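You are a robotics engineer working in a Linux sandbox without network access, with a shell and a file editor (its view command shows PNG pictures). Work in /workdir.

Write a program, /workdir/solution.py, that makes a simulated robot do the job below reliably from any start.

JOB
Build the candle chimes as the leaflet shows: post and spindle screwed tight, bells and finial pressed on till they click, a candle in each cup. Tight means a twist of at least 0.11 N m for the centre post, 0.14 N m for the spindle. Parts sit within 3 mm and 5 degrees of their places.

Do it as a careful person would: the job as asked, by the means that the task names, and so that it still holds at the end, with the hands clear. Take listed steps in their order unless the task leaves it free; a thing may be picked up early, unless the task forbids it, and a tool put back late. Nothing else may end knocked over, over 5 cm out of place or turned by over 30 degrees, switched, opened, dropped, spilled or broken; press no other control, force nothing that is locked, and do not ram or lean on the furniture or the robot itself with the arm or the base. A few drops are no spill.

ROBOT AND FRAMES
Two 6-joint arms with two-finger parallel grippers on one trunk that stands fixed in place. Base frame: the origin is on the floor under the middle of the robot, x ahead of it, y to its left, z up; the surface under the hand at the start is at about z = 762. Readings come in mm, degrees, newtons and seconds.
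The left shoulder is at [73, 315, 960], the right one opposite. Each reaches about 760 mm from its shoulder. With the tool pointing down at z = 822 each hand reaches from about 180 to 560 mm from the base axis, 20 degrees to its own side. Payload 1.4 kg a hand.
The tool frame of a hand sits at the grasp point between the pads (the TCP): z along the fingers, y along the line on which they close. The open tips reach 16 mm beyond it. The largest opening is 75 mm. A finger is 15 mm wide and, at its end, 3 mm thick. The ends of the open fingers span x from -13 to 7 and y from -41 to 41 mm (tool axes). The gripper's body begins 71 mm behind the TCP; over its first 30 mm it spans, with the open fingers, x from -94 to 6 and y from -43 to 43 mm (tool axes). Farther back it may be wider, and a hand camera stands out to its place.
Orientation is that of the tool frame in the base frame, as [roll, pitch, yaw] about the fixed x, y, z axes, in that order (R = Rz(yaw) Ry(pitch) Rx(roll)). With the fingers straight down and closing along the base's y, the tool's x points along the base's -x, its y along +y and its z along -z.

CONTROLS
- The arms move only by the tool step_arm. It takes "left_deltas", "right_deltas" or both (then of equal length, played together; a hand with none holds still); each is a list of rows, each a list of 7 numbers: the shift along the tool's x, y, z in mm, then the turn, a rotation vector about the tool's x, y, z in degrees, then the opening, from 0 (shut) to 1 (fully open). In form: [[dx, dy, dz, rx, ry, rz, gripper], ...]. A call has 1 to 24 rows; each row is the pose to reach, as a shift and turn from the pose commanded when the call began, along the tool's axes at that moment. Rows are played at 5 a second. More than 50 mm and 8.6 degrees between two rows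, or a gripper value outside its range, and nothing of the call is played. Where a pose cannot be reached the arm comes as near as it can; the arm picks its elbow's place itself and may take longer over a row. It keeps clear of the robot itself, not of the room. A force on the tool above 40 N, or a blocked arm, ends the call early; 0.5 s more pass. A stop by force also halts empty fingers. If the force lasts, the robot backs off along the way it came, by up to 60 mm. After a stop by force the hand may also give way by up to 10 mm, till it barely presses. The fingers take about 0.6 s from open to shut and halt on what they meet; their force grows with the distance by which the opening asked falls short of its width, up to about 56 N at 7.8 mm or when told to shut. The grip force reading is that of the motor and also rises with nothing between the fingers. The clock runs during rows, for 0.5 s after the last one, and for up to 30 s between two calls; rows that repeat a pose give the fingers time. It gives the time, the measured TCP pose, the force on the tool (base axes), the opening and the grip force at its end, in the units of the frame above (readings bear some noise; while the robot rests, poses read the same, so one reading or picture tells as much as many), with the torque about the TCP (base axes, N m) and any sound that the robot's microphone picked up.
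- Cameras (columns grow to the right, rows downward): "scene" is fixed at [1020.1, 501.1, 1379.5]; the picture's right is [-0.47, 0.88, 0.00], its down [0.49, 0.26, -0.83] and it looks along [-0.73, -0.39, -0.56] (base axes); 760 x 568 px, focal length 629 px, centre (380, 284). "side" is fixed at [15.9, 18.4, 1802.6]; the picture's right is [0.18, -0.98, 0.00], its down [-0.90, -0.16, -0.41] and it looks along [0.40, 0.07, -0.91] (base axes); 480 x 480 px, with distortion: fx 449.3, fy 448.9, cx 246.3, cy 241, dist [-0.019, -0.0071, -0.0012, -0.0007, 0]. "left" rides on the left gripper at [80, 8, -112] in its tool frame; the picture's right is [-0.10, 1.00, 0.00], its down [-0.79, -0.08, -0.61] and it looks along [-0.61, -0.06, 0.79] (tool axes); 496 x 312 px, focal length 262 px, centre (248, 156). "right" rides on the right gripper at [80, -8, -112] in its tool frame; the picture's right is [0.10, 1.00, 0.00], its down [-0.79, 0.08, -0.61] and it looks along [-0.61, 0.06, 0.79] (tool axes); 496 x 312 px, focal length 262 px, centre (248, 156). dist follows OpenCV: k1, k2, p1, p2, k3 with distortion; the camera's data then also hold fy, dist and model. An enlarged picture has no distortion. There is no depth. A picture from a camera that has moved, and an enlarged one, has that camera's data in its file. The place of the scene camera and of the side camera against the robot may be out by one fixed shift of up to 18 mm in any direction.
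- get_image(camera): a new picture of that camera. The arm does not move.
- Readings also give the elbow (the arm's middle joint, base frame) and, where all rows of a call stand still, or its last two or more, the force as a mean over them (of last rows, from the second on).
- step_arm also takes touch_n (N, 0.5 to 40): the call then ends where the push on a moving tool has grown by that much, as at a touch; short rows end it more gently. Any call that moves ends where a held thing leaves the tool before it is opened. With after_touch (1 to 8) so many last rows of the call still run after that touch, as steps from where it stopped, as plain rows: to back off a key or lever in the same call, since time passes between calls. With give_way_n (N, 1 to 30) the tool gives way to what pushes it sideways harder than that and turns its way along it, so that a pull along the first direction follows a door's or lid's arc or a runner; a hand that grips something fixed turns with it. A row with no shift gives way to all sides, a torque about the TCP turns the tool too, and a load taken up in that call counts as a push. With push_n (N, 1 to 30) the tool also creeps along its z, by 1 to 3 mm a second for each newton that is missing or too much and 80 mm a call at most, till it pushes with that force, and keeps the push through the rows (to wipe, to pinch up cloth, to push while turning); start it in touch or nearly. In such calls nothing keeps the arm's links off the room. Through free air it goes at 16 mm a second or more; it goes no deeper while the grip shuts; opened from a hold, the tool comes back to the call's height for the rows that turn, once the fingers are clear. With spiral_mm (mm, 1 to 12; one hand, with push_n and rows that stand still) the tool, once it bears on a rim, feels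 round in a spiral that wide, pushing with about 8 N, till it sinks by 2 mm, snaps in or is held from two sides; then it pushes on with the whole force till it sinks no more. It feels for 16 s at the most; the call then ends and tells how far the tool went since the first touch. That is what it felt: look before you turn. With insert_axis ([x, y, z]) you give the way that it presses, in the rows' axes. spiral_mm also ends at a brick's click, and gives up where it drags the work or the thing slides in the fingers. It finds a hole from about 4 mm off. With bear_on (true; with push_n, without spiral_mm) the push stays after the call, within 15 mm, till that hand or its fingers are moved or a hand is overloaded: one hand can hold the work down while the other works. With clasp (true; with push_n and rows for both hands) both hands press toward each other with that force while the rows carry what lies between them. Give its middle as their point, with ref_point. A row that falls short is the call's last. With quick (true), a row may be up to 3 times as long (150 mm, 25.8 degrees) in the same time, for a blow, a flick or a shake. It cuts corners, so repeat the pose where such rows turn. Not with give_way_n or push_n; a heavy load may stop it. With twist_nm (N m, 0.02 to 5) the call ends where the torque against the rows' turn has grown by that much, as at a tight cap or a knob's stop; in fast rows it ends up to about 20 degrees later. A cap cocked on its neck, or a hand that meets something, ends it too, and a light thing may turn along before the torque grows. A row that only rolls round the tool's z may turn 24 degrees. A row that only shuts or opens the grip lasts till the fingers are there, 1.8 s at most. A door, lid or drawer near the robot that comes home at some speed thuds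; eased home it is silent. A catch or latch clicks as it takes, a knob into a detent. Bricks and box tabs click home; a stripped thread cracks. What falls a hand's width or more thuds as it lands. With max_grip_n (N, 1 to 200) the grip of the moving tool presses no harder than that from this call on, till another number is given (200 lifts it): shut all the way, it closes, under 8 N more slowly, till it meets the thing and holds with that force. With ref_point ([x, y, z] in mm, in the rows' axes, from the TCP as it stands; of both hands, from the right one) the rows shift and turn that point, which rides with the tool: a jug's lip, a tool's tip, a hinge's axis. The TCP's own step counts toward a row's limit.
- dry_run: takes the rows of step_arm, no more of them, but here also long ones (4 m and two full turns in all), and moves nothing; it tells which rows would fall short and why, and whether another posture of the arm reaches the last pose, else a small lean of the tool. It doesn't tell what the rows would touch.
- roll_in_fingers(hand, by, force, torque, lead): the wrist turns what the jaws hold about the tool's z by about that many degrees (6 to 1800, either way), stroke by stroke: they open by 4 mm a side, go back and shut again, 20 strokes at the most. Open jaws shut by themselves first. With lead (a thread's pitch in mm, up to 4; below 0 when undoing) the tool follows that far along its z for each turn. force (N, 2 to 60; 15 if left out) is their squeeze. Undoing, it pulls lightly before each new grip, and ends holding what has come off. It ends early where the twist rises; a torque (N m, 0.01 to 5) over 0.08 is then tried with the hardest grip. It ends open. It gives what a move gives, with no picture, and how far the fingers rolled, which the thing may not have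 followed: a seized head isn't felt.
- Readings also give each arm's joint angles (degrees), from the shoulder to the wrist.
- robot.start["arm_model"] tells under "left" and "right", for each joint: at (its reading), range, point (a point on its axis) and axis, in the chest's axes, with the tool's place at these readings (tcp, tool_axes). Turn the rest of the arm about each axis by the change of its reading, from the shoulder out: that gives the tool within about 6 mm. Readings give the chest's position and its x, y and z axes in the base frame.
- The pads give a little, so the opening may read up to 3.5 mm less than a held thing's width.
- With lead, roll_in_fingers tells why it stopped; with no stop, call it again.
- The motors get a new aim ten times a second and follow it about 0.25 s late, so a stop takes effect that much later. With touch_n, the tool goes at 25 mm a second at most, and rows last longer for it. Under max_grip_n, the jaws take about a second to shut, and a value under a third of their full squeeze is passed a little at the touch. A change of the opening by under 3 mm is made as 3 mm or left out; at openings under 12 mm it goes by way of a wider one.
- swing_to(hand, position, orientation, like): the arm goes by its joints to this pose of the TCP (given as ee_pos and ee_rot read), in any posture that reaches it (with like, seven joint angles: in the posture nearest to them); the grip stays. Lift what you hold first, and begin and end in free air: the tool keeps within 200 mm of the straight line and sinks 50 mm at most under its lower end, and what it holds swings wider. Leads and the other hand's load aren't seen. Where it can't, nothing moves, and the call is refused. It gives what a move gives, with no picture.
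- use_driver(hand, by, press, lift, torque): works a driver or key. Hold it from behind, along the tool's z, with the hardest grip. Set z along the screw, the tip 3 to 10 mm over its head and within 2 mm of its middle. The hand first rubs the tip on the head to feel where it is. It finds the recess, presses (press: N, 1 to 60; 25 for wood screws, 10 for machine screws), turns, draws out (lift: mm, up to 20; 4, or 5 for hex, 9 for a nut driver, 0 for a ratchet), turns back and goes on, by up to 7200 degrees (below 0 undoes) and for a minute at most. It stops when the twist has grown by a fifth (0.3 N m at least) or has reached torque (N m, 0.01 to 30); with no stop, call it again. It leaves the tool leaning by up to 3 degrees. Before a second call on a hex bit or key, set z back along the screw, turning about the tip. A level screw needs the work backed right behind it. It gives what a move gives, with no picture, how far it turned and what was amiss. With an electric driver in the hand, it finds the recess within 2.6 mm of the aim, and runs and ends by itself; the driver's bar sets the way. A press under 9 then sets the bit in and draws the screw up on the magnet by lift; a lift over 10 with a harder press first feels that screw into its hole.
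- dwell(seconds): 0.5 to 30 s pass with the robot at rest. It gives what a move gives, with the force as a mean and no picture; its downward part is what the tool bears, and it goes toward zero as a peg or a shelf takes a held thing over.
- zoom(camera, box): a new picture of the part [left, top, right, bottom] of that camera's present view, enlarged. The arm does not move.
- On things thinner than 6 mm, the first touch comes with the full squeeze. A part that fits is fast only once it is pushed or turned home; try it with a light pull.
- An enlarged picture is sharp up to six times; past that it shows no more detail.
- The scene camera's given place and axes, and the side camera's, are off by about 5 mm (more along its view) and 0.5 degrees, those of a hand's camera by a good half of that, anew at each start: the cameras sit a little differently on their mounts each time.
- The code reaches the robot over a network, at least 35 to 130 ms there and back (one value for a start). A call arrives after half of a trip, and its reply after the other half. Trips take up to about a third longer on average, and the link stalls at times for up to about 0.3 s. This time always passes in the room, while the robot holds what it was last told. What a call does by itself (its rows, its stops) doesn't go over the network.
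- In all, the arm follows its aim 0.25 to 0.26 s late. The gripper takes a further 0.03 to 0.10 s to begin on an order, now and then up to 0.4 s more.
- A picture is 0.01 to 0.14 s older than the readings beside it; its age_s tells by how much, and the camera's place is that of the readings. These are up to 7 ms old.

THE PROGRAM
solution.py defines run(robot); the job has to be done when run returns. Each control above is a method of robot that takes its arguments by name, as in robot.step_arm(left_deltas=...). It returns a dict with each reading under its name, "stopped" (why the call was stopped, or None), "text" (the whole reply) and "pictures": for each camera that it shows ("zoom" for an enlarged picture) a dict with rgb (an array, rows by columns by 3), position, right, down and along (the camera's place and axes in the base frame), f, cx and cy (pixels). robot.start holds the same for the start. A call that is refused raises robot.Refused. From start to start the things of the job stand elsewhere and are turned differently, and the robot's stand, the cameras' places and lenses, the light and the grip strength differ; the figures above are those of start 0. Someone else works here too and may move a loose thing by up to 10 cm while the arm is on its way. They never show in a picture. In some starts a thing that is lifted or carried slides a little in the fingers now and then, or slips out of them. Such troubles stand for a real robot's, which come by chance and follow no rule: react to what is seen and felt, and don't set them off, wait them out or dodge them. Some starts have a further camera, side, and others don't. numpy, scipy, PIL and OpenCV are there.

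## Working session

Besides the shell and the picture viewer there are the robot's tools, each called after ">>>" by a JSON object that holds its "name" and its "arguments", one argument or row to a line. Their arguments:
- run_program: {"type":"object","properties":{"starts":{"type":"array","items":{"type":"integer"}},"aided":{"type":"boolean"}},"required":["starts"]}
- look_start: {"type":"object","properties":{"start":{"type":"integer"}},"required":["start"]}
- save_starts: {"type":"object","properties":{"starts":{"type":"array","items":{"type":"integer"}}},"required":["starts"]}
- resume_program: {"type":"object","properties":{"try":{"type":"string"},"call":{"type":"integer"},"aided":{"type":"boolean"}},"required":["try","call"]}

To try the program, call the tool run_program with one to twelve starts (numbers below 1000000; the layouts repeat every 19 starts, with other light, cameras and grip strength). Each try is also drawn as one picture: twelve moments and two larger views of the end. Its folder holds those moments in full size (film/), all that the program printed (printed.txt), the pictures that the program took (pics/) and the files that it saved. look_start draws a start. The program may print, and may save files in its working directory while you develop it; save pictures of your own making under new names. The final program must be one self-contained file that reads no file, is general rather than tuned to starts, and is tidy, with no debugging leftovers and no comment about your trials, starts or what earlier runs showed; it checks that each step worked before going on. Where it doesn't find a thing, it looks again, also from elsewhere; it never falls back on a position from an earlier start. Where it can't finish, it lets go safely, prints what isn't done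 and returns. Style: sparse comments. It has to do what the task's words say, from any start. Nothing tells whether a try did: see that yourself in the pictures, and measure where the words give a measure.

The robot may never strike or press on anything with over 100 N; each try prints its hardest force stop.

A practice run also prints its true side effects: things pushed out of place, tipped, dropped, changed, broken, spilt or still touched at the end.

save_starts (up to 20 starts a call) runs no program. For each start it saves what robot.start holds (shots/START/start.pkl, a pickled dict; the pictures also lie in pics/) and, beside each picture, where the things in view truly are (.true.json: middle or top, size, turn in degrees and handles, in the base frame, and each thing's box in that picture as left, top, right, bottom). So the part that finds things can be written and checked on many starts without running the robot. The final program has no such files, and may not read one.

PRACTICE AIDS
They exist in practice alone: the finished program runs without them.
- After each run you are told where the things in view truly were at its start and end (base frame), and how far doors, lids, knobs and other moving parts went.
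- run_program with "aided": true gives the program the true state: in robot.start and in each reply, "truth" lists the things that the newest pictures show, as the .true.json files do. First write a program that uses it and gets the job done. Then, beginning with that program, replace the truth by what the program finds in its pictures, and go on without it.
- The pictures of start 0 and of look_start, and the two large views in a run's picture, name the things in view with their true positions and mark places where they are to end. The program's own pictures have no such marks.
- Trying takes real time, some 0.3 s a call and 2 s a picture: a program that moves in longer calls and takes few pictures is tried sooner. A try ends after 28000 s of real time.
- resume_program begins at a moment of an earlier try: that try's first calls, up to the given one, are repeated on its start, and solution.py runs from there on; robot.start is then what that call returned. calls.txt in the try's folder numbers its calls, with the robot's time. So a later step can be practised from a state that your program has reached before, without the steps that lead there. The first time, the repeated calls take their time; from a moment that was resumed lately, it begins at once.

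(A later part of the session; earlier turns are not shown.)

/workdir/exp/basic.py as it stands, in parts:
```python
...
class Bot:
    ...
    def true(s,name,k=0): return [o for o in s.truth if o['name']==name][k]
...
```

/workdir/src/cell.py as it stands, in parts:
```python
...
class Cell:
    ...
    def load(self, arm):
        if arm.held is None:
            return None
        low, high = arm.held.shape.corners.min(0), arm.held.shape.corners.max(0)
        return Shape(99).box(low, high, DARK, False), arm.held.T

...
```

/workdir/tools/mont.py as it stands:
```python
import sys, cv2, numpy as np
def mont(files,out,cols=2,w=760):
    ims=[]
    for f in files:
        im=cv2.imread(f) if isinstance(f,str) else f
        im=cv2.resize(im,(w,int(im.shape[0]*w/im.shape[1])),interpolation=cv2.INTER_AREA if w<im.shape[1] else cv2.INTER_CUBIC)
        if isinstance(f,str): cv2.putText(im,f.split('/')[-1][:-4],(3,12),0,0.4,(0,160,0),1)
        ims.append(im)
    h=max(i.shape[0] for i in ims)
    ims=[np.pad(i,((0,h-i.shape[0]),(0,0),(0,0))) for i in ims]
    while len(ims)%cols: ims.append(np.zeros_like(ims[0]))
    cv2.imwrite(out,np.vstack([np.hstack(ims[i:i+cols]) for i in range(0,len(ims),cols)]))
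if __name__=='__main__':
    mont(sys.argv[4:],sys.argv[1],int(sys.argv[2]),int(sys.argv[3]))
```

>>> {"name": "run_program", "arguments": {
  "starts": [0,4,7,12],
  "aided": true
}}

```text
start 0: the program ran to its end; ended at 1035 s after 661 calls; force stops 0; side effects: none; picture: runs/010_start0/film.png
truly, at the start (base frame, mm): chime base middle [395.0, 82.0, 779.0], turned 172.0 degrees; chime candle middle [421.0, 399.0, 818.0], turned -74.0 degrees; chime candle middle [433.0, 356.0, 818.0], turned -74.0 degrees; chime candle middle [446.0, 312.0, 818.0], turned -74.0 degrees; chime candle middle [459.0, 269.0, 818.0], turned -74.0 degrees; bell arm middle [316.0, -45.0, 775.0], turned 3.0 degrees; vane wheel middle [454.0, -249.0, 806.0], turned 93.0 degrees; centre post middle [447.0, -90.0, 830.0], turned -113.0 degrees; spindle middle [296.0, -197.0, 773.0], turned -92.0 degrees; bell middle [277.0, 417.0, 777.0], turned 88.0 degrees; bell middle [247.0, 166.0, 777.0], turned 32.0 degrees; flame finial middle [379.0, 467.0, 771.0], turned -7.0 degrees; candle rack middle [440.0, 334.0, 775.0], turned -74.0 degrees; leaflet middle [661.0, 81.0, 895.0], turned -107.0 degrees
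truly, at the end (base frame, mm): chime base middle [409.0, 88.0, 779.0], turned 143.0 degrees; chime candle middle [417.0, 34.0, 822.0], turned -144.0 degrees; chime candle middle [463.0, 96.0, 822.0], turned -29.0 degrees; chime candle middle [354.0, 81.0, 822.0], turned 150.0 degrees; chime candle middle [401.0, 146.0, 822.0], turned 29.0 degrees; bell arm middle [409.0, 89.0, 912.0], turned -36.0 degrees; vane wheel middle [410.0, 88.0, 963.0], turned 132.0 degrees; centre post middle [409.0, 88.0, 853.0], turned -157.0 degrees; spindle middle [409.0, 88.0, 951.0], turned 126.0 degrees; bell middle [308.0, 50.0, 773.0], turned 38.0 degrees; bell middle [498.0, 40.0, 773.0], turned -78.0 degrees; flame finial middle [407.0, 90.0, 1019.0], turned 132.0 degrees; leaflet middle [661.0, 81.0, 895.0], turned -107.0 degrees; travel candle middle [20.0, -520.0, 758.0], turned -168.0 degrees; candle rack middle [438.0, 333.0, 775.0], turned -73.0 degrees; tea light box middle [30.0, -620.0, 757.0], turned 178.0 degrees

start 4: the program ran to its end; ended at 1172 s after 753 calls; force stops 0; side effects: none; picture: runs/010_start4/film.png
truly, at the start (base frame, mm): chime base middle [303.0, 36.0, 779.0], turned -99.0 degrees; chime candle middle [453.0, 273.0, 818.0], turned -90.0 degrees; chime candle middle [453.0, 228.0, 818.0], turned -90.0 degrees; chime candle middle [453.0, 183.0, 818.0], turned -90.0 degrees; chime candle middle [453.0, 138.0, 818.0], turned -90.0 degrees; bell arm middle [268.0, -178.0, 775.0], turned 147.0 degrees; vane wheel middle [273.0, -310.0, 806.0], turned -86.0 degrees; centre post middle [490.0, -121.0, 830.0], turned -93.0 degrees; spindle middle [458.0, -40.0, 773.0], turned 125.0 degrees; bell middle [363.0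, 233.0, 777.0], turned -156.0 degrees; bell middle [482.0, 64.0, 777.0], turned -26.0 degrees; flame finial middle [239.0, 181.0, 771.0], turned 54.0 degrees; leaflet middle [646.0, -168.0, 895.0], turned -83.0 degrees; candle rack middle [453.0, 206.0, 775.0], turned -90.0 degrees
truly, at the end (base frame, mm): chime base middle [305.0, 36.0, 779.0], turned -107.0 degrees; chime candle middle [330.0, -13.0, 822.0], turned -124.0 degrees; chime candle middle [354.0, 61.0, 822.0], turned -89.0 degrees; chime candle middle [253.0, 10.0, 822.0], turned -106.0 degrees; chime candle middle [279.0, 85.0, 822.0], turned 35.0 degrees; bell arm middle [304.0, 36.0, 912.0], turned 165.0 degrees; vane wheel middle [273.0, -310.0, 806.0], turned -86.0 degrees; centre post middle [305.0, 36.0, 853.0], turned -92.0 degrees; spindle middle [305.0, 36.0, 951.0], turned 162.0 degrees; bell middle [360.0, 22.0, 922.0], turned -178.0 degrees; bell middle [248.0, 51.0, 921.0], turned -56.0 degrees; flame finial middle [431.0, -43.0, 771.0], turned -171.0 degrees; candle rack middle [451.0, 205.0, 775.0], turned -90.0 degrees; travel candle middle [20.0, -620.0, 758.0], turned -168.0 degrees; tea light box middle [30.0, -720.0, 757.0], turned 178.0 degrees; leaflet middle [646.0, -168.0, 895.0], turned -83.0 degrees

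start 7: the program ran to its end; ended at 360 s after 177 calls; force stops 0; side effects: ch candle1 is still touched; picture: runs/010_start7/film.png
truly, at the start (base frame, mm): chime base middle [383.0, -45.0, 779.0], turned -5.0 degrees; chime candle middle [577.0, 272.0, 818.0], turned -91.0 degrees; chime candle middle [576.0, 227.0, 818.0], turned -91.0 degrees; chime candle middle [575.0, 182.0, 818.0], turned -91.0 degrees; chime candle middle [575.0, 137.0, 818.0], turned -91.0 degrees; bell arm middle [546.0, -56.0, 775.0], turned -110.0 degrees; vane wheel middle [461.0, -310.0, 806.0], turned -136.0 degrees; centre post middle [500.0, -190.0, 830.0], turned -93.0 degrees; spindle middle [333.0, -175.0, 773.0], turned -52.0 degrees; bell middle [451.0, 284.0, 777.0], turned 46.0 degrees; bell middle [387.0, 134.0, 777.0], turned 99.0 degrees; flame finial middle [391.0, 305.0, 771.0], turned 49.0 degrees; leaflet middle [730.0, -131.0, 895.0], turned -84.0 degrees; flapjack middle [573.0, 694.0, 779.0], turned -170.0 degrees
truly, at the end (base frame, mm): chime base middle [383.0, -45.0, 779.0], turned -5.0 degrees; chime candle middle [574.0, 271.0, 859.0], turned -90.0 degrees; chime candle middle [576.0, 227.0, 818.0], turned -91.0 degrees; chime candle middle [575.0, 182.0, 818.0], turned -91.0 degrees; chime candle middle [575.0, 137.0, 818.0], turned -91.0 degrees; bell arm middle [546.0, -56.0, 775.0], turned -110.0 degrees; vane wheel middle [461.0, -310.0, 806.0], turned -136.0 degrees; centre post middle [476.0, -35.0, 775.0], turned -83.0 degrees; spindle middle [333.0, -175.0, 773.0], turned -52.0 degrees; bell middle [451.0, 284.0, 777.0], turned 46.0 degrees; bell middle [387.0, 134.0, 777.0], turned 99.0 degrees; flame finial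 middle [391.0, 305.0, 771.0], turned 49.0 degrees; candle rack middle [576.0, 205.0, 775.0], turned -91.0 degrees; travel candle middle [70.0, -620.0, 758.0], turned -168.0 degrees; tea light box middle [80.0, -720.0, 757.0], turned 178.0 degrees; votive box middle [-35.0, -620.0, 761.0], turned 176.0 degrees

start 12: the program ran to its end; ended at 77 s after 53 calls; force stops 0; side effects: none; picture: runs/010_start12/film.png
truly, at the start (base frame, mm): chime base middle [415.0, -23.0, 779.0], turned 168.0 degrees; chime candle middle [448.0, 330.0, 818.0], turned -112.0 degrees; chime candle middle [430.0, 288.0, 818.0], turned -112.0 degrees; chime candle middle [413.0, 247.0, 818.0], turned -112.0 degrees; chime candle middle [396.0, 205.0, 818.0], turned -112.0 degrees; bell arm middle [295.0, -145.0, 775.0], turned -90.0 degrees; vane wheel middle [318.0, -309.0, 806.0], turned -8.0 degrees; centre post middle [520.0, -188.0, 830.0], turned -91.0 degrees; spindle middle [473.0, -301.0, 773.0], turned 60.0 degrees; bell middle [316.0, 157.0, 777.0], turned -70.0 degrees; bell middle [558.0, 181.0, 777.0], turned 99.0 degrees; flame finial middle [226.0, 365.0, 771.0], turned -52.0 degrees; candle rack middle [422.0, 268.0, 775.0], turned -112.0 degrees; flapjack middle [523.0, 694.0, 779.0], turned -171.0 degrees; flapjack middle [556.0, 700.0, 779.0], turned -171.0 degrees; leaflet middle [669.0, -126.0, 895.0], turned -86.0 degrees
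truly, at the end (base frame, mm): chime base middle [415.0, -23.0, 779.0], turned 168.0 degrees; chime candle middle [448.0, 330.0, 818.0], turned -112.0 degrees; chime candle middle [430.0, 288.0, 818.0], turned -112.0 degrees; chime candle middle [413.0, 247.0, 818.0], turned -112.0 degrees; chime candle middle [396.0, 205.0, 818.0], turned -112.0 degrees; bell arm middle [295.0, -145.0, 775.0], turned -90.0 degrees; vane wheel middle [318.0, -309.0, 806.0], turned -8.0 degrees; centre post middle [415.0, -23.0, 856.0], turned -98.0 degrees; spindle middle [473.0, -301.0, 773.0], turned 60.0 degrees; bell middle [316.0, 157.0, 777.0], turned -70.0 degrees; bell middle [558.0, 181.0, 777.0], turned 99.0 degrees; flame finial middle [226.0, 365.0, 771.0], turned -52.0 degrees; leaflet middle [669.0, -126.0, 895.0], turned -86.0 degrees; candle rack middle [422.0, 268.0, 775.0], turned -112.0 degrees; flapjack middle [523.0, 694.0, 779.0], turned -171.0 degrees; flapjack middle [556.0, 700.0, 779.0], turned -171.0 degrees
```

```bash
cd /workdir; for s in 12 7; do echo == $s; grep -v '@' runs/010_start$s/log.txt | cut -c1-170 | sed -n '/STEP 1/,$p' | head -48; done; tail -12 runs/010_start7/log.txt | cut -c1-200
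```

```text
== 12
STEP 1 
CHOSEN post right pitch 15 [14.6 44.1 72.4 47.1 94.7 12.2] [38.9 36.9 78.7 47.6 90.9 -2.2] 
  #16 t34 L16 539.7mm 29.3d g75 > 249.8 468.9 985.1 F-2,1,-0 M-0.03 op75.1 sq0   
  #17 t35 R1 0.0mm 0.0d g44 > 251.8 -470.5 984.6 F1,-1,1 M-0.02 op44.0 sq0   
  #18 t39 R15 404.6mm 39.2d g44 > 519.8 -189.7 895.1 F-4,-2,-1 M-0.05 op44.0 sq0   
  #21 t42 R5 33.9mm 2.1d g44 touch_=10 > 516.8 -188.4 863.5 F1,1,0 M-0.03 op44.0 sq0   
  #23 t44 R4 13.0mm 0.8d g44 touch_=8 > 514.7 -189.5 847.5 F1,-0,0 M0.00 op44.0 sq0   
  #25 t45 R2 2.3mm 0.4d g44 > 516.8 -188.4 848.7 F-4,-1,-0 M-0.04 op44.0 sq0   
  #26 t46 R2 1.1mm 0.1d g44 > 516.8 -187.9 849.1 F-1,0,0 M-0.03 op44.0 sq0   
  #27 t47 R2 1.5mm 0.3d g44 > 514.8 -188.4 846.6 F0,-0,-1 M0.04 op44.0 sq0   
  #28 t49 R4 0.0mm 0.0d g0 max_gr=25 > 514.9 -187.9 846.9 F-0,0,-1 M0.00 op21.3 sq21   
  #29 t51 R7 42.0mm 0.0d g0 > 512.3 -187.8 881.8 F8,2,-0 M0.01 op21.3 sq21   
    TRUE post 517,-189,864 y-91 t1 f796; 
  #31 t54 R10 194.7mm 32.6d g0 > 412.4 -26.6 900.8 F1,1,-1 M0.00 op21.3 sq21   
hover off [ 3.1 -2.3 25.8] tilt 1.2 sd [0.5 0.4 0.8] 
    TRUE base 415,-23,779 y168 t0 f762; post 415,-27,884 y-58 t1 f815; 
  #33 t56 R2 11.9mm 1.2d g0 touch_=9 > 410.6 -26.9 887.5 F1,1,-2 M-0.01 op21.3 sq20   
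  #34 t57 R2 1.4mm 0.5d g0 > 411.0 -25.1 889.5 F-2,-1,-1 M0.01 op21.3 sq21   
  #35 t58 R2 2.7mm 0.5d g0 > 411.3 -25.0 888.7 F0,-1,-1 M0.01 op21.3 sq21   
hover off [ 0.4  1.3 16.4] tilt 0.4 sd [0.4 0.4 0.7] 
    TRUE base 415,-23,779 y168 t0 f762; post 415,-24,874 y-59 t1 f805; 
  #37 t59 R2 2.4mm 0.4d g0 > 411.2 -25.7 887.3 F-5,-5,-1 M-0.03 op21.3 sq21   
  #38 t60 R2 0.7mm 0.2d g0 > 409.4 -25.6 885.2 F1,-1,-0 M0.05 op21.3 sq20   
  #39 t61 R2 2.1mm 0.2d g0 > 409.3 -26.0 885.4 F-1,-1,-1 M0.00 op21.3 sq21   
hover off [-0.6 -1.3 12.7] tilt 0.2 sd [0.4 0.3 0.6] 
    TRUE base 415,-23,779 y168 t0 f762; post 413,-24,870 y-59 t1 f802; 
  #41 t63 R2 1.9mm 0.2d g0 > 411.7 -24.7 889.5 F-1,-1,-1 M0.00 op21.3 sq21   
  #42 t64 R2 3.1mm 0.3d g0 > 410.1 -25.4 887.1 F1,0,-1 M0.01 op21.3 sq20   
  #43 t65 R2 0.7mm 0.1d g0 > 409.3 -26.8 884.8 F1,0,-1 M0.00 op21.3 sq21   
hover off [-0.1 -2.1 12.1] tilt 0.3 sd [0.4 0.3 0.6] 
    TRUE base 415,-23,779 y168 t0 f762; post 413,-25,869 y-59 t0 f801; 
  #45 t66 R2 2.7mm 0.3d g0 > 410.5 -26.1 887.3 F-0,-1,-1 M-0.01 op21.3 sq21   
hover off [-0.  -0.1 14.7] tilt 0.0 sd [0.3 0.3 0.5] 
    TRUE base 415,-23,779 y168 t0 f762; post 414,-24,872 y-59 t0 f803; 
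CHECKPOINT hover7 call 46 
  #47 t69 R7 20.7mm 0.0d g0 touch_=7 > 410.7 -25.2 871.7 F1,0,1 M-0.01 op21.3 sq21   
LEFT -1.1 
lowered off [-0.5  1.  -0.7] tilt 0.2 sd [0.3 0.3 0.5] 
    TRUE base 415,-23,779 y168 t0 f762; post 415,-23,857 y-59 t0 f788; 
  #49 t71 R7 3.2mm 39.9d g0 twist_=0.2 > 409.7 -23.4 872.2 F-2,-2,-0 M0.04 op21.3 sq21   
went -39.509837760335984 
  #50 t73 R3 0.0mm 0.0d g36 > 411.4 -22.7 872.3 F-1,-1,-0 M-0.02 op36.2 sq0   
  #51 t75 R6 40.0mm 0.0d g36 > 412.4 -22.3 905.3 F-2,-0,1 M0.00 op36.2 sq0   
caught off [-0.  -0.  -0.4] tilt 0.0 sd [0.2 0.2 0.6] 
    TRUE base 415,-23,779 y168 t0 f762; post 415,-23,856 y-98 t0 f788; 
ARCS [('l', 0, 56), ('l', 15, 206), ('l', 30, 164), ('l', 45, 138), ('r', 0, 216), ('r', 15, 206), ('r', 30, 180), ('r', 45, 154)] 
  #53 t76 R1 0.0mm 0.0d g40 > 411.9 -20.9 907.8 F2,0,1 M0.01 op40.2 sq0   
Traceback (most recent call last):
== 7
STEP 1 
CHOSEN post right pitch 15 [14.1 40.  79.7 45.3 93.8 16.8] [38.3 28.9 91.5 44.  87.6 -6.5] 
  #16 t33 L17 550.2mm 34.1d g75 > 249.4 471.1 984.3 F1,0,1 M0.02 op75.0 sq0   
  #17 t34 R1 0.0mm 0.0d g44 > 251.7 -471.2 982.2 F2,-0,1 M-0.01 op44.0 sq0   
  #18 t38 R14 385.3mm 36.4d g44 > 500.1 -194.0 896.9 F0,0,0 M0.02 op44.0 sq0   
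  #21 t40 R5 35.1mm 0.9d g44 touch_=10 > 496.5 -190.3 864.5 F0,-2,0 M0.01 op44.0 sq0   
  #23 t42 R4 14.7mm 1.1d g44 touch_=8 > 496.3 -190.4 849.8 F0,0,0 M0.02 op44.0 sq0   
  #25 t43 R2 1.8mm 0.6d g44 > 497.7 -189.6 847.6 F0,-0,1 M-0.01 op44.0 sq0   
  #26 t46 R4 0.0mm 0.0d g0 max_gr=25 > 497.2 -190.2 845.3 F0,0,-0 M0.01 op21.1 sq20   
  #27 t48 R7 42.1mm 0.0d g0 > 493.6 -190.7 878.4 F1,0,-2 M0.00 op21.1 sq20   
    TRUE post 497,-191,863 y-93 t1 f794; 
  #29 t51 R12 185.6mm 43.7d g0 > 382.2 -48.4 904.7 F3,2,0 M-0.06 op21.1 sq21   
hover off [ 4.3  0.2 32.6] tilt 1.0 sd [0.2 0.3 0.4] 
    TRUE base 383,-45,779 y-5 t0 f762; post 385,-47,889 y-50 t1 f820; 
  #32 t53 R3 18.6mm 1.0d g0 touch_=9 > 380.4 -47.0 886.2 F0,-1,1 M0.03 op21.1 sq20   
  #33 t54 R2 0.8mm 0.8d g0 > 379.8 -46.4 882.3 F-1,-1,-1 M0.01 op21.1 sq21   
  #34 t55 R2 3.2mm 0.3d g0 > 380.4 -46.3 884.9 F-0,-0,-2 M0.04 op21.1 sq21   
hover off [-1.9  0.3 13.8] tilt 0.4 sd [0.2 0.2 0.3] 
    TRUE base 383,-45,779 y-5 t0 f762; post 383,-43,871 y-50 t0 f802; 
  #37 t56 R2 1.8mm 0.4d g0 > 379.4 -46.0 883.9 F1,0,-0 M-0.07 op21.1 sq21   
  #38 t58 R2 2.0mm 0.2d g0 > 380.0 -47.2 884.4 F0,0,-2 M0.00 op21.1 sq21   
  #39 t58 R2 1.2mm 0.3d g0 > 380.1 -47.1 885.9 F-1,-0,-2 M0.02 op21.1 sq21   
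hover off [-0.1 -0.3 14.5] tilt 0.1 sd [0.2 0.2 0.3] 
    TRUE base 383,-45,779 y-5 t0 f762; post 383,-45,871 y-50 t0 f803; 
CHECKPOINT hover7 call 41 
  #42 t61 R7 20.6mm 0.1d g0 touch_=7 > 381.4 -45.9 879.0 F1,1,0 M0.04 op21.1 sq21 row 7 (right): the force on the tool changed by as much as was asked;   
LEFT 7.7 
lowered off [0.3 2.8 7.8] tilt 0.6 sd [0.2 0.2 0.3] 
    TRUE base 383,-45,779 y-5 t0 f762; post 385,-44,865 y-50 t1 f796; 
  #45 t64 R7 3.2mm 40.0d g0 twist_=0.2 > 381.3 -43.9 879.3 F-1,-1,0 M0.02 op21.1 sq21   
went -39.74857124162551 
  #46 t65 R3 0.0mm 0.0d g36 > 381.6 -43.5 878.4 F0,-0,-0 M0.00 op36.3 sq0   
  #47 t67 R6 40.1mm 0.0d g36 > 380.9 -43.8 914.6 F-1,0,-0 M0.01 op36.3 sq0   
caught off [0.1 0.1 2.8] tilt 0.2 sd [0.2 0.2 0.8] 
    TRUE base 383,-45,779 y-5 t0 f762; post 476,-35,775 y-83 t97 f752; 
ARCS [('l', 0, 56), ('l', 15, 206), ('l', 30, 164), ('l', 45, 138), ('r', 0, 216), ('r', 15, 206), ('r', 30, 180), ('r', 45, 154)] 
  #49 t69 R1 0.0mm 0.0d g40 > 381.4 -43.4 916.5 F1,0,-0 M0.02 op40.2 sq0   
  #50 t71 R8 4.4mm 43.2d g40 > 382.0 -44.1 924.9 F-2,-1,-1 M-0.01 op40.2 sq0   
  #52 t74 R6 46.9mm 0.7d g40 touch_=10 > 379.7 -46.8 879.2 F-5,-4,-1 M-0.01 op40.2 sq0   
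CHECKPOINT screwpost call 53 
  #54 t78 R13 6.1mm 103.7d g40 > 387.3 -47.6 874.6 F-1,-2,-1 M-0.03 op40.2 sq0   
back off [0.1 0.1 2.8] tilt 0.2 sd [0.2 0.2 0.8] 
    TRUE base 383,-45,779 y-5 t0 f762; post 476,-35,775 y-83 t97 f752; 
  #56 t79 R2 6.8mm 0.9d g40 touch_=9 > 384.8 -45.8 876.0 F0,0,-1 M-0.01 op40.2 sq0   
  #57 t82 R3 0.0mm 0.0d g0 max_gr=25 > 384.5 -45.9 876.4 F0,0,0 M0.00 op0.0 sq40   
  #58 t88 R23 0.4mm 170.0d g0 twist_=0.18 > 381.4 -43.1 875.9 F2,1,0 M0.03 op0.0 sq40   
went -170 total -170 
  #59 t89 R3 0.0mm 0.0d g40 > 381.3 -43.2 875.9 F0,1,-0 M0.00 op40.0 sq0   
    ~~~~~~~~~~~^^^^^^^^^^^^^^^^^^^^^^^^^^^^^^^^^^^^^^^^^^^^^^^^^^^^^^^^^^^^^^^^^^^^^^^^^^^^^^^^^
  File "solution.py", line 917, in travel
    corners = self.route(arm, goal, margin) or self.route(arm, goal, margin / 2)
              ~~~~~~~~~~^^^^^^^^^^^^^^^^^^^
  File "solution.py", line 876, in route
    ends = [(arm.tool(q), arm.clearance(q, arm.opening, cloud, load)) for q in (start, goal)]
                          ~~~~~~~~~~~~~^^^^^^^^^^^^^^^^^^^^^^^^^^^^^
  File "solution.py", line 766, in clearance
    frames = [self.shoulder.T @ F for F in self.linkage.frames(q + self.joints.offsets)]
                                                               ~~^~~~~~~~~~~~~~~~~~~~~
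TypeError: unsupported operand type(s) for +: 'NoneType' and 'float'
 
```

View /workdir/runs/010_start0/film.png

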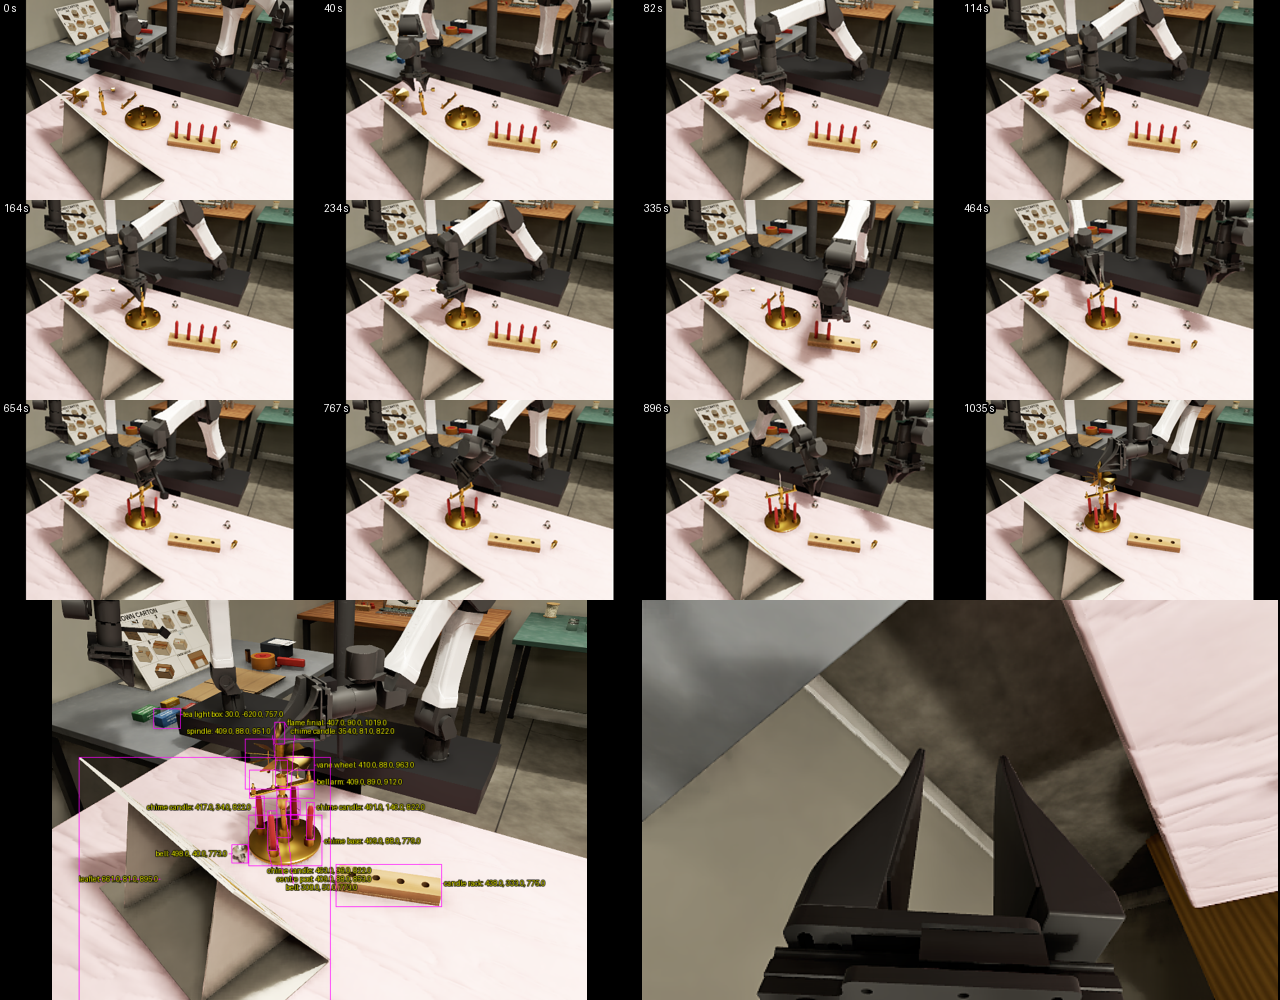

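```bash
cd /workdir && grep -v '@' runs/010_start0/log.txt | cut -c1-150 | sed -n '/ARCS/,/STEP 2/p' | sed -n '1,/STEP 2/p' | grep -e went -e SCREW -e back -e ARCS | head -30;  grep -v '@' runs/010_start0/log.txt | cut -c1-150 | sed -n '/STEP 1 /,/STEP 2/p' | tail -28
```

```text
ARCS [('l', 0, 216), ('l', 15, 206), ('l', 30, 180), ('l', 45, 154), ('r', 0, 0), ('r', 15, 142), ('r', 30, 148), ('r', 45, 138)] 
back off [ 0.  -0.2  1.6] tilt 0.3 sd [0.2 0.1 0.4] 
went -170 total -170 
back off [ 0.  -0.2  1. ] tilt 0.3 sd [0.1 0.1 0.5] 
went -169 total -339 
back off [ 0.  -0.2  0.3] tilt 0.2 sd [0.1 0.1 0.6] 
went -169 total -508 
back off [ 0.1 -0.2 -0.2] tilt 0.2 sd [0.1 0.1 0.6] 
went -169 total -677 
back off [ 0.1 -0.1 -0.7] tilt 0.2 sd [0.1 0.1 0.6] 
went -170 total -847 
back off [ 0.1 -0.1 -1.3] tilt 0.2 sd [0.1 0.1 0.6] 
went -169 total -1016 
back off [ 0.1 -0.1 -1.9] tilt 0.2 sd [0.1 0.1 0.6] 
went -169 total -1186 
back off [ 0.1 -0.1 -2.4] tilt 0.2 sd [0.1 0.1 0.6] 
went -170 total -1355 
back off [ 0.1 -0.1 -3. ] tilt 0.2 sd [0.1 0.1 0.6] 
went -90 total -1446 
SCREWED off [ 0.1 -0.1 -3.3] tilt 0.1 sd [0.1 0.1 0.5] 
  #110 t206 L2 2.4mm 1.0d g40 > 396.3 81.3 873.2 F-0,1,0 M-0.03 op40.1 sq0   
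  #111 t207 L2 4.1mm 0.8d g40 touch_=9 > 394.0 79.9 871.6 F-1,1,-0 M-0.02 op40.1 sq0   
  #112 t208 L2 1.3mm 0.5d g40 > 393.9 79.7 871.1 F-1,-0,0 M0.01 op40.1 sq0   
  #113 t210 L3 0.0mm 0.0d g0 max_gr=25 > 393.6 78.2 870.2 F1,0,2 M0.06 op21.1 sq21   
  #114 t215 L23 7.0mm 170.0d g0 twist_=0.18 > 394.1 81.8 870.2 F5,-3,0 M0.01 op20.7 sq22   
went -170 total -1355 
  #115 t217 L3 0.0mm 0.0d g40 > 394.0 82.3 870.5 F-0,1,0 M0.01 op40.8 sq0   
  #116 t222 L22 4.5mm 169.5d g40 > 394.3 79.7 867.8 F5,-4,-0 M-0.08 op40.8 sq0   
back off [ 0.1 -0.1 -3. ] tilt 0.2 sd [0.1 0.1 0.6] 
    TRUE base 395,82,779 y171 t0 f762; post 395,82,853 y-44 t0 f784; 
  #118 t224 L2 2.8mm 1.3d g40 > 394.1 79.7 867.4 F0,-0,-1 M0.01 op40.8 sq0   
  #119 t224 L2 2.5mm 0.2d g40 > 394.8 80.2 870.1 F1,-1,-1 M-0.02 op40.8 sq0   
  #120 t227 L3 0.0mm 0.0d g0 max_gr=25 > 393.7 80.8 871.4 F-0,0,0 M-0.03 op20.1 sq22   
  #121 t232 L23 2.6mm 170.0d g0 twist_=0.18 > 392.8 79.9 871.6 F-0,1,0 M-0.08 op20.1 sq22 row 13 (left): the torque grew by the amount asked; the comm
went -90 total -1446 
  #122 t233 L3 0.0mm 0.0d g0 max_gr=200 > 393.1 80.2 871.7 F-0,0,0 M-0.03 op19.7 sq54   
  #123 t234 L4 10.0mm 0.0d g0 > 393.6 80.3 871.0 F4,-2,7 M-0.01 op19.7 sq54   
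  #124 t236 L5 0.1mm 3.0d g0 > 393.0 79.6 871.2 F2,-1,5 M0.25 op19.7 sq54   
  #125 t237 L5 0.1mm 3.0d g0 > 392.7 79.6 871.1 F2,-1,5 M0.47 op19.7 sq54   
    TRUE base 395,83,779 y169 t0 f762; 
  #126 t239 L5 0.2mm 3.0d g0 > 392.7 79.7 871.1 F-0,0,4 M0.11 op19.7 sq55   
  #127 t240 L2 3.4mm 0.0d g0 > 392.6 79.7 871.2 F-1,3,1 M0.12 op19.7 sq54   
  #128 t241 L4 0.0mm 0.0d g40 > 393.8 79.3 869.8 F0,1,1 M0.04 op40.8 sq0   
  #129 t243 L6 45.0mm 0.0d g40 > 393.5 80.0 906.3 F-5,4,-2 M0.00 op40.8 sq0   
SCREWED off [ 0.1 -0.1 -3.3] tilt 0.1 sd [0.1 0.1 0.5] 
    TRUE base 395,83,779 y169 t0 f762; post 395,83,853 y-131 t0 f784; 
CHECKPOINT s1 call 131 
STEP 2 
```

```bash
cd /workdir && for s in 0 4; do grep -v '@' runs/010_start$s/log.txt | cut -c1-130 | sed -n '/STEP 2 /,/STEP 7/p' | grep -v -e '#' -e CHECK -e 'STEP' | sed 's/ sd.*//' ; done
```

```text
CHOSEN candle left pitch 15 [-16.5  24.9 105.5  35.2  90.8   9.4] [35.1 39.3 81.7 44.3 89.1  4.6] 
hover off [ 0.4  2.3 44. ] tilt 1.1
hover off [-0.7  1.1 25.3] tilt 0.2
hover off [-0.1 -0.6 24.7] tilt 0.1
LEFT 4.8 
lowered off [ 0.3 -0.3  5.3] tilt 0.1
DONE off [-0.1  0.2  5.9] tilt 0.2
CHOSEN candle left pitch 0 [-8.9 38.4 84.3 57.1 88.5 -2.5] [19.6 38.7 83.7 57.6 88.  89.2] 
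hover off [-0.5 -2.  47.1] tilt 0.3
hover off [-1.9 -0.1 22.2] tilt 0.5
hover off [ 0.7 -1.2 25.2] tilt 0.1
hover off [-0.4 -0.8 25.4] tilt 0.1
hover off [ 0.3 -0.1 25.4] tilt 0.0
LEFT 5.4 
lowered off [-0.4 -0.9  5.7] tilt 0.4
DONE off [-0.  -0.4  5.9] tilt 0.7
CHOSEN candle left pitch 0 [-5.1 39.5 82.7 57.8 88.5 21.1] [ 44.4  36.1  88.2  56.   87.6 -46. ] 
hover off [-1.1 -2.3 43.8] tilt 0.5
hover off [-0.  -0.2 25.6] tilt 0.2
LEFT 4.1 
lowered off [ 0.4 -0.9  4.4] tilt 0.3
DONE off [ 0.  -0.6  5.1] tilt 0.8
CHOSEN candle left pitch 0 [  8.3  40.   81.7  58.4  88.3 -45.6] [ 22.   22.9 108.6  48.9  88.1  91.5] 
hover off [-0.6 -1.7 42.3] tilt 0.0
hover off [-1.4  0.4 22.9] tilt 0.3
hover off [-0.1 -0.4 24.9] tilt 0.3
LEFT 5.0 
lowered off [-0.9 -0.   5.2] tilt 0.3
DONE off [-0.6  0.4  5.7] tilt 1.1
CHOSEN arm left pitch 15 [ 53.1  43.3  90.4  38.5 100.3  55.7] [32.4 24.8 87.7 54.  93.5 21.5] 
    TRUE arm 314,-43,809 y3 t2 f795; 
hover off [-4.8 -1.6 48.5] tilt 0.8
    TRUE arm 390,82,961 y-10 t1 f947; post 395,83,853 y-131 t0 f784; 
hover off [ 1.2 -0.2 28.6] tilt 0.3
    TRUE arm 396,83,941 y-10 t0 f928; post 395,83,853 y-131 t0 f784; 
hover off [ 1.   0.4 28.2] tilt 0.1
    TRUE arm 396,83,941 y-10 t0 f927; post 395,83,853 y-131 t0 f784; 
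hover off [ 0.5  0.  28.3] tilt 0.0
    TRUE arm 396,83,941 y-10 t0 f927; post 395,83,853 y-131 t0 f784; 
LEFT -0.4 
lowered off [-0.1  0.6  0.1] tilt 0.6
    TRUE arm 395,84,912 y-10 t1 f899; post 395,83,853 y-131 t0 f784; 
DONE off [-0.1  0.6 -0. ] tilt 0.4
    TRUE arm 395,83,912 y-10 t0 f899; post 395,83,853 y-131 t0 f784; 
CHOSEN candle left pitch 15 [  3.2  28.2 100.8  36.7  86.7  -7.2] [47.9 31.4 94.9 39.4 89.3  4.3] 
hover off [-1.3  2.2 41.3] tilt 1.2
hover off [-0.4 -0.  24.3] tilt 0.2
LEFT 4.9 
lowered off [-0.1 -1.3  5.3] tilt 0.1
DONE off [ 0.3 -0.6  5.9] tilt 0.2
CHOSEN candle left pitch 0 [10.  43.5 75.8 60.8 88.4 -0.6] [34.8 35.9 88.5 56.1 88.  31.2] 
hover off [-0.8  2.5 39.9] tilt 0.8
hover off [ 1.1  1.1 25.8] tilt 0.1
hover off [-0.2 -0.3 24.1] tilt 0.2
LEFT 0.3 
lowered off [ 0.7 -0.1  1.2] tilt 0.5
DONE off [ 0.4 -0.3  4.2] tilt 1.1
CHOSEN candle left pitch 0 [ 21.7  39.2  83.6  57.4  88.5 -68.7] [ 60.4  30.3  97.7  52.5  88.1 -43.2] 
hover off [-0.   0.3 47.6] tilt 1.4
hover off [ 0.1 -0.4 22.2] tilt 0.3
LEFT 6.0 
lowered off [-1.5  0.5  6.1] tilt 0.3
DONE off [-0.8  0.4  6. ] tilt 2.2
CHOSEN candle left pitch 0 [ 25.9  46.4  70.9  63.1  88.3 -44.8] [ 36.5  14.  120.7  45.8  88.   92.8] 
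hover off [ 1.  -1.9 42.8] tilt 0.6
hover off [-0.5 -0.4 22.5] tilt 0.3
LEFT 1.8 
lowered off [-0.  -0.   1.9] tilt 0.3
DONE off [-0.9 -0.   5.6] tilt 0.7
CHOSEN arm left pitch 15 [66.1 64.4 51.3 52.8 96.1 31.1] [46.7 16.6 99.1 52.9 96.  32.4] 
    TRUE arm 266,-175,808 y146 t1 f793; 
hover off [ 1.4  2.1 51. ] tilt 1.8
    TRUE arm 299,35,963 y167 t2 f948; post 301,36,853 y-90 t0 f784; 
hover off [-0.4 -1.3 27.1] tilt 0.2
    TRUE arm 302,38,939 y167 t0 f926; post 301,36,853 y-90 t0 f784; 
hover off [-0.2 -0.1 28.8] tilt 0.1
    TRUE arm 302,37,941 y167 t0 f928; post 301,36,853 y-90 t0 f784; 
LEFT -0.0 
lowered off [-0.3  1.2  0. ] tilt 0.1
    TRUE arm 301,35,912 y167 t0 f899; post 301,36,853 y-90 t0 f784; 
DONE off [-0.3  1.1  0.1] tilt 0.3
    TRUE arm 301,35,912 y167 t0 f899; post 301,36,853 y-90 t0 f784; 
```

```bash
cd /workdir && cat runs/010_start0/log.txt | cut -c1-150 | sed -n '/STEP 2 /,/STEP 3/p' | sed 's/ sd.*//'; python3 -c "
import json;print([o for o in json.load(open('shots/0/pics/000_scene.true.json'))['things'] if 'cand' in o['name']][:2])"
```

```text
STEP 2 
CHOSEN candle left pitch 15 [-16.5  24.9 105.5  35.2  90.8   9.4] [35.1 39.3 81.7 44.3 89.1  4.6] 
  #132 t245 L1 0.0mm 0.0d g36 > 396.7 80.9 908.9 F7,-3,1 M-0.05 op36.7 sq0   
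  #133 t252 L21 322.7mm 49.5d g36 > 418.2 402.3 893.3 F-1,-1,-1 M-0.04 op36.7 sq0   
   @134 left: fing 95/0.0 fing 93/0.0 cand 89/5.2 cand 92/3.2 fini 80/3.4 
   @135 side: cand 83/1.2 
  #136 t254 L4 29.2mm 0.9d g36 touch_=10 > 418.4 399.5 857.8 F-1,1,2 M-0.04 op36.7 sq0   
   @137 left: fing 93/0.0 fing 96/0.0 cand 89/0.1 cand 92/0.2 fini 82/0.6 
  #138 t256 L4 12.3mm 0.4d g36 touch_=8 > 418.7 399.5 846.2 F-1,1,0 M-0.02 op36.7 sq0   
   @139 left: fing 91/0.0 fing 95/0.0 cand 91/0.2 
  #140 t257 L2 3.0mm 0.5d g36 > 418.2 400.0 841.6 F1,1,2 M-0.02 op36.7 sq0   
  #141 t258 L2 1.7mm 0.2d g36 > 418.4 399.6 841.7 F-0,-1,0 M-0.07 op36.7 sq0   
  #142 t259 L2 1.5mm 0.3d g36 > 418.2 400.0 841.4 F-0,-1,-0 M0.01 op36.7 sq0   
  #143 t262 L4 0.0mm 0.0d g0 max_gr=12 > 419.3 399.6 842.1 F0,0,1 M0.00 op11.6 sq13   
  #144 t264 L7 42.0mm 0.0d g0 > 416.6 399.3 881.2 F0,0,-2 M-0.02 op11.6 sq14   
   @145 left: fing 35/0.0 fing 61/0.0 cand 75/3.4 
  #146 t270 L24 359.6mm 55.5d g0 > 425.7 36.5 890.5 F1,-0,1 M0.04 op11.6 sq13   
  #147 t271 L1 0.0mm 0.0d g0 > 425.6 36.5 890.7 F-0,1,1 M0.02 op11.6 sq14   
   @148 left: fing 41/0.0 fing 72/0.0 base 87/2.9 cand 86/0.1 arm 88/0.9 post 78/1.1 
   @149 scene: base 87/0.1 cand 52!4/2.4 
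hover off [ 0.4  2.3 44. ] tilt 1.1
  #150 t273 L3 18.8mm 1.1d g0 touch_=9 > 422.2 38.9 870.6 F-1,0,1 M0.02 op11.6 sq13   
  #151 t274 L2 1.1mm 0.4d g0 > 422.8 39.4 868.2 F-1,1,-0 M0.04 op11.6 sq13   
  #152 t275 L2 3.2mm 0.2d g0 > 423.6 38.1 871.3 F-1,1,-1 M0.00 op11.6 sq14   
   @153 left: fing 40/0.0 fing 70/0.0 base 90/0.7 cand 83/0.1 post 70/0.2 
   @154 scene: base 86/0.0 cand 64/0.6 
hover off [-0.7  1.1 25.3] tilt 0.2
  #155 t277 L2 1.1mm 0.2d g0 > 423.7 38.3 871.5 F1,0,-0 M0.02 op11.6 sq13   
  #156 t278 L2 1.0mm 0.2d g0 > 422.7 39.3 870.3 F-5,3,-1 M0.00 op11.6 sq13   
  #157 t279 L2 1.4mm 0.3d g0 > 422.1 38.3 870.7 F-0,1,-1 M-0.04 op11.6 sq13   
   @158 left: fing 40/0.0 fing 69/0.0 base 87/1.0 cand 84/0.1 post 63/0.2 
   @159 scene: base 85/0.0 cand 68/0.3 
hover off [-0.1 -0.6 24.7] tilt 0.1
CHECKPOINT hover1 call 159 
  #160 t282 L11 30.7mm 0.1d g0 touch_=7 > 421.8 37.9 851.0 F4,-2,5 M-0.02 op11.6 sq13   
LEFT 4.8 
   @161 left: fing 44/0.0 fing 68/0.0 base 88/1.1 cand 84/0.0 
   @162 scene: base 87/0.0 cand 83/0.1 
lowered off [ 0.3 -0.3  5.3] tilt 0.1
  #163 t283 L2 4.2mm 0.0d g0 > 422.3 38.9 851.6 F1,0,2 M-0.01 op11.6 sq13   
  #164 t285 L3 0.0mm 0.0d g28 > 422.3 39.0 851.6 F1,0,1 M-0.02 op28.6 sq0   
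  #165 t286 L6 40.0mm 0.0d g28 > 422.4 38.6 881.8 F-1,0,-0 M-0.01 op28.6 sq0   
   @166 left: fing 80/0.0 fing 94/0.0 base 89/0.6 cand 92/0.4 
   @167 scene: base 87/0.0 cand 84/0.6 
DONE off [-0.1  0.2  5.9] tilt 0.2
CHECKPOINT s2 call 167 
STEP 3 
[{'name': 'chime candle', 'centre': [421.0, 399.0, 818.0], 'size': [13.0, 13.0, 100.0], 'yaw': -74.0, 'tilt': 0, 'foot_top_z': [768.0, 868.0], 'box': [526, 352, 544, 409]}, {'name': 'chime candle', 'centre': [433.0, 356.0, 818.0], 'size': [13.0, 13.0, 100.0], 'yaw': -74.0, 'tilt': 0, 'foot_top_z': [768.0, 868.0], 'box': [490, 347, 506, 404]}]
```

```bash
cd /workdir && python3 tools/mont.py /tmp/m.png 3 500 runs/010_start0/v0134_left.jpg runs/010_start0/v0135_side.jpg runs/010_start0/v0145_left.jpg runs/010_start0/v0158_left.jpg runs/010_start0/v0159_scene.jpg runs/010_start0/v0167_scene.jpg
```

```text
(no output)
```

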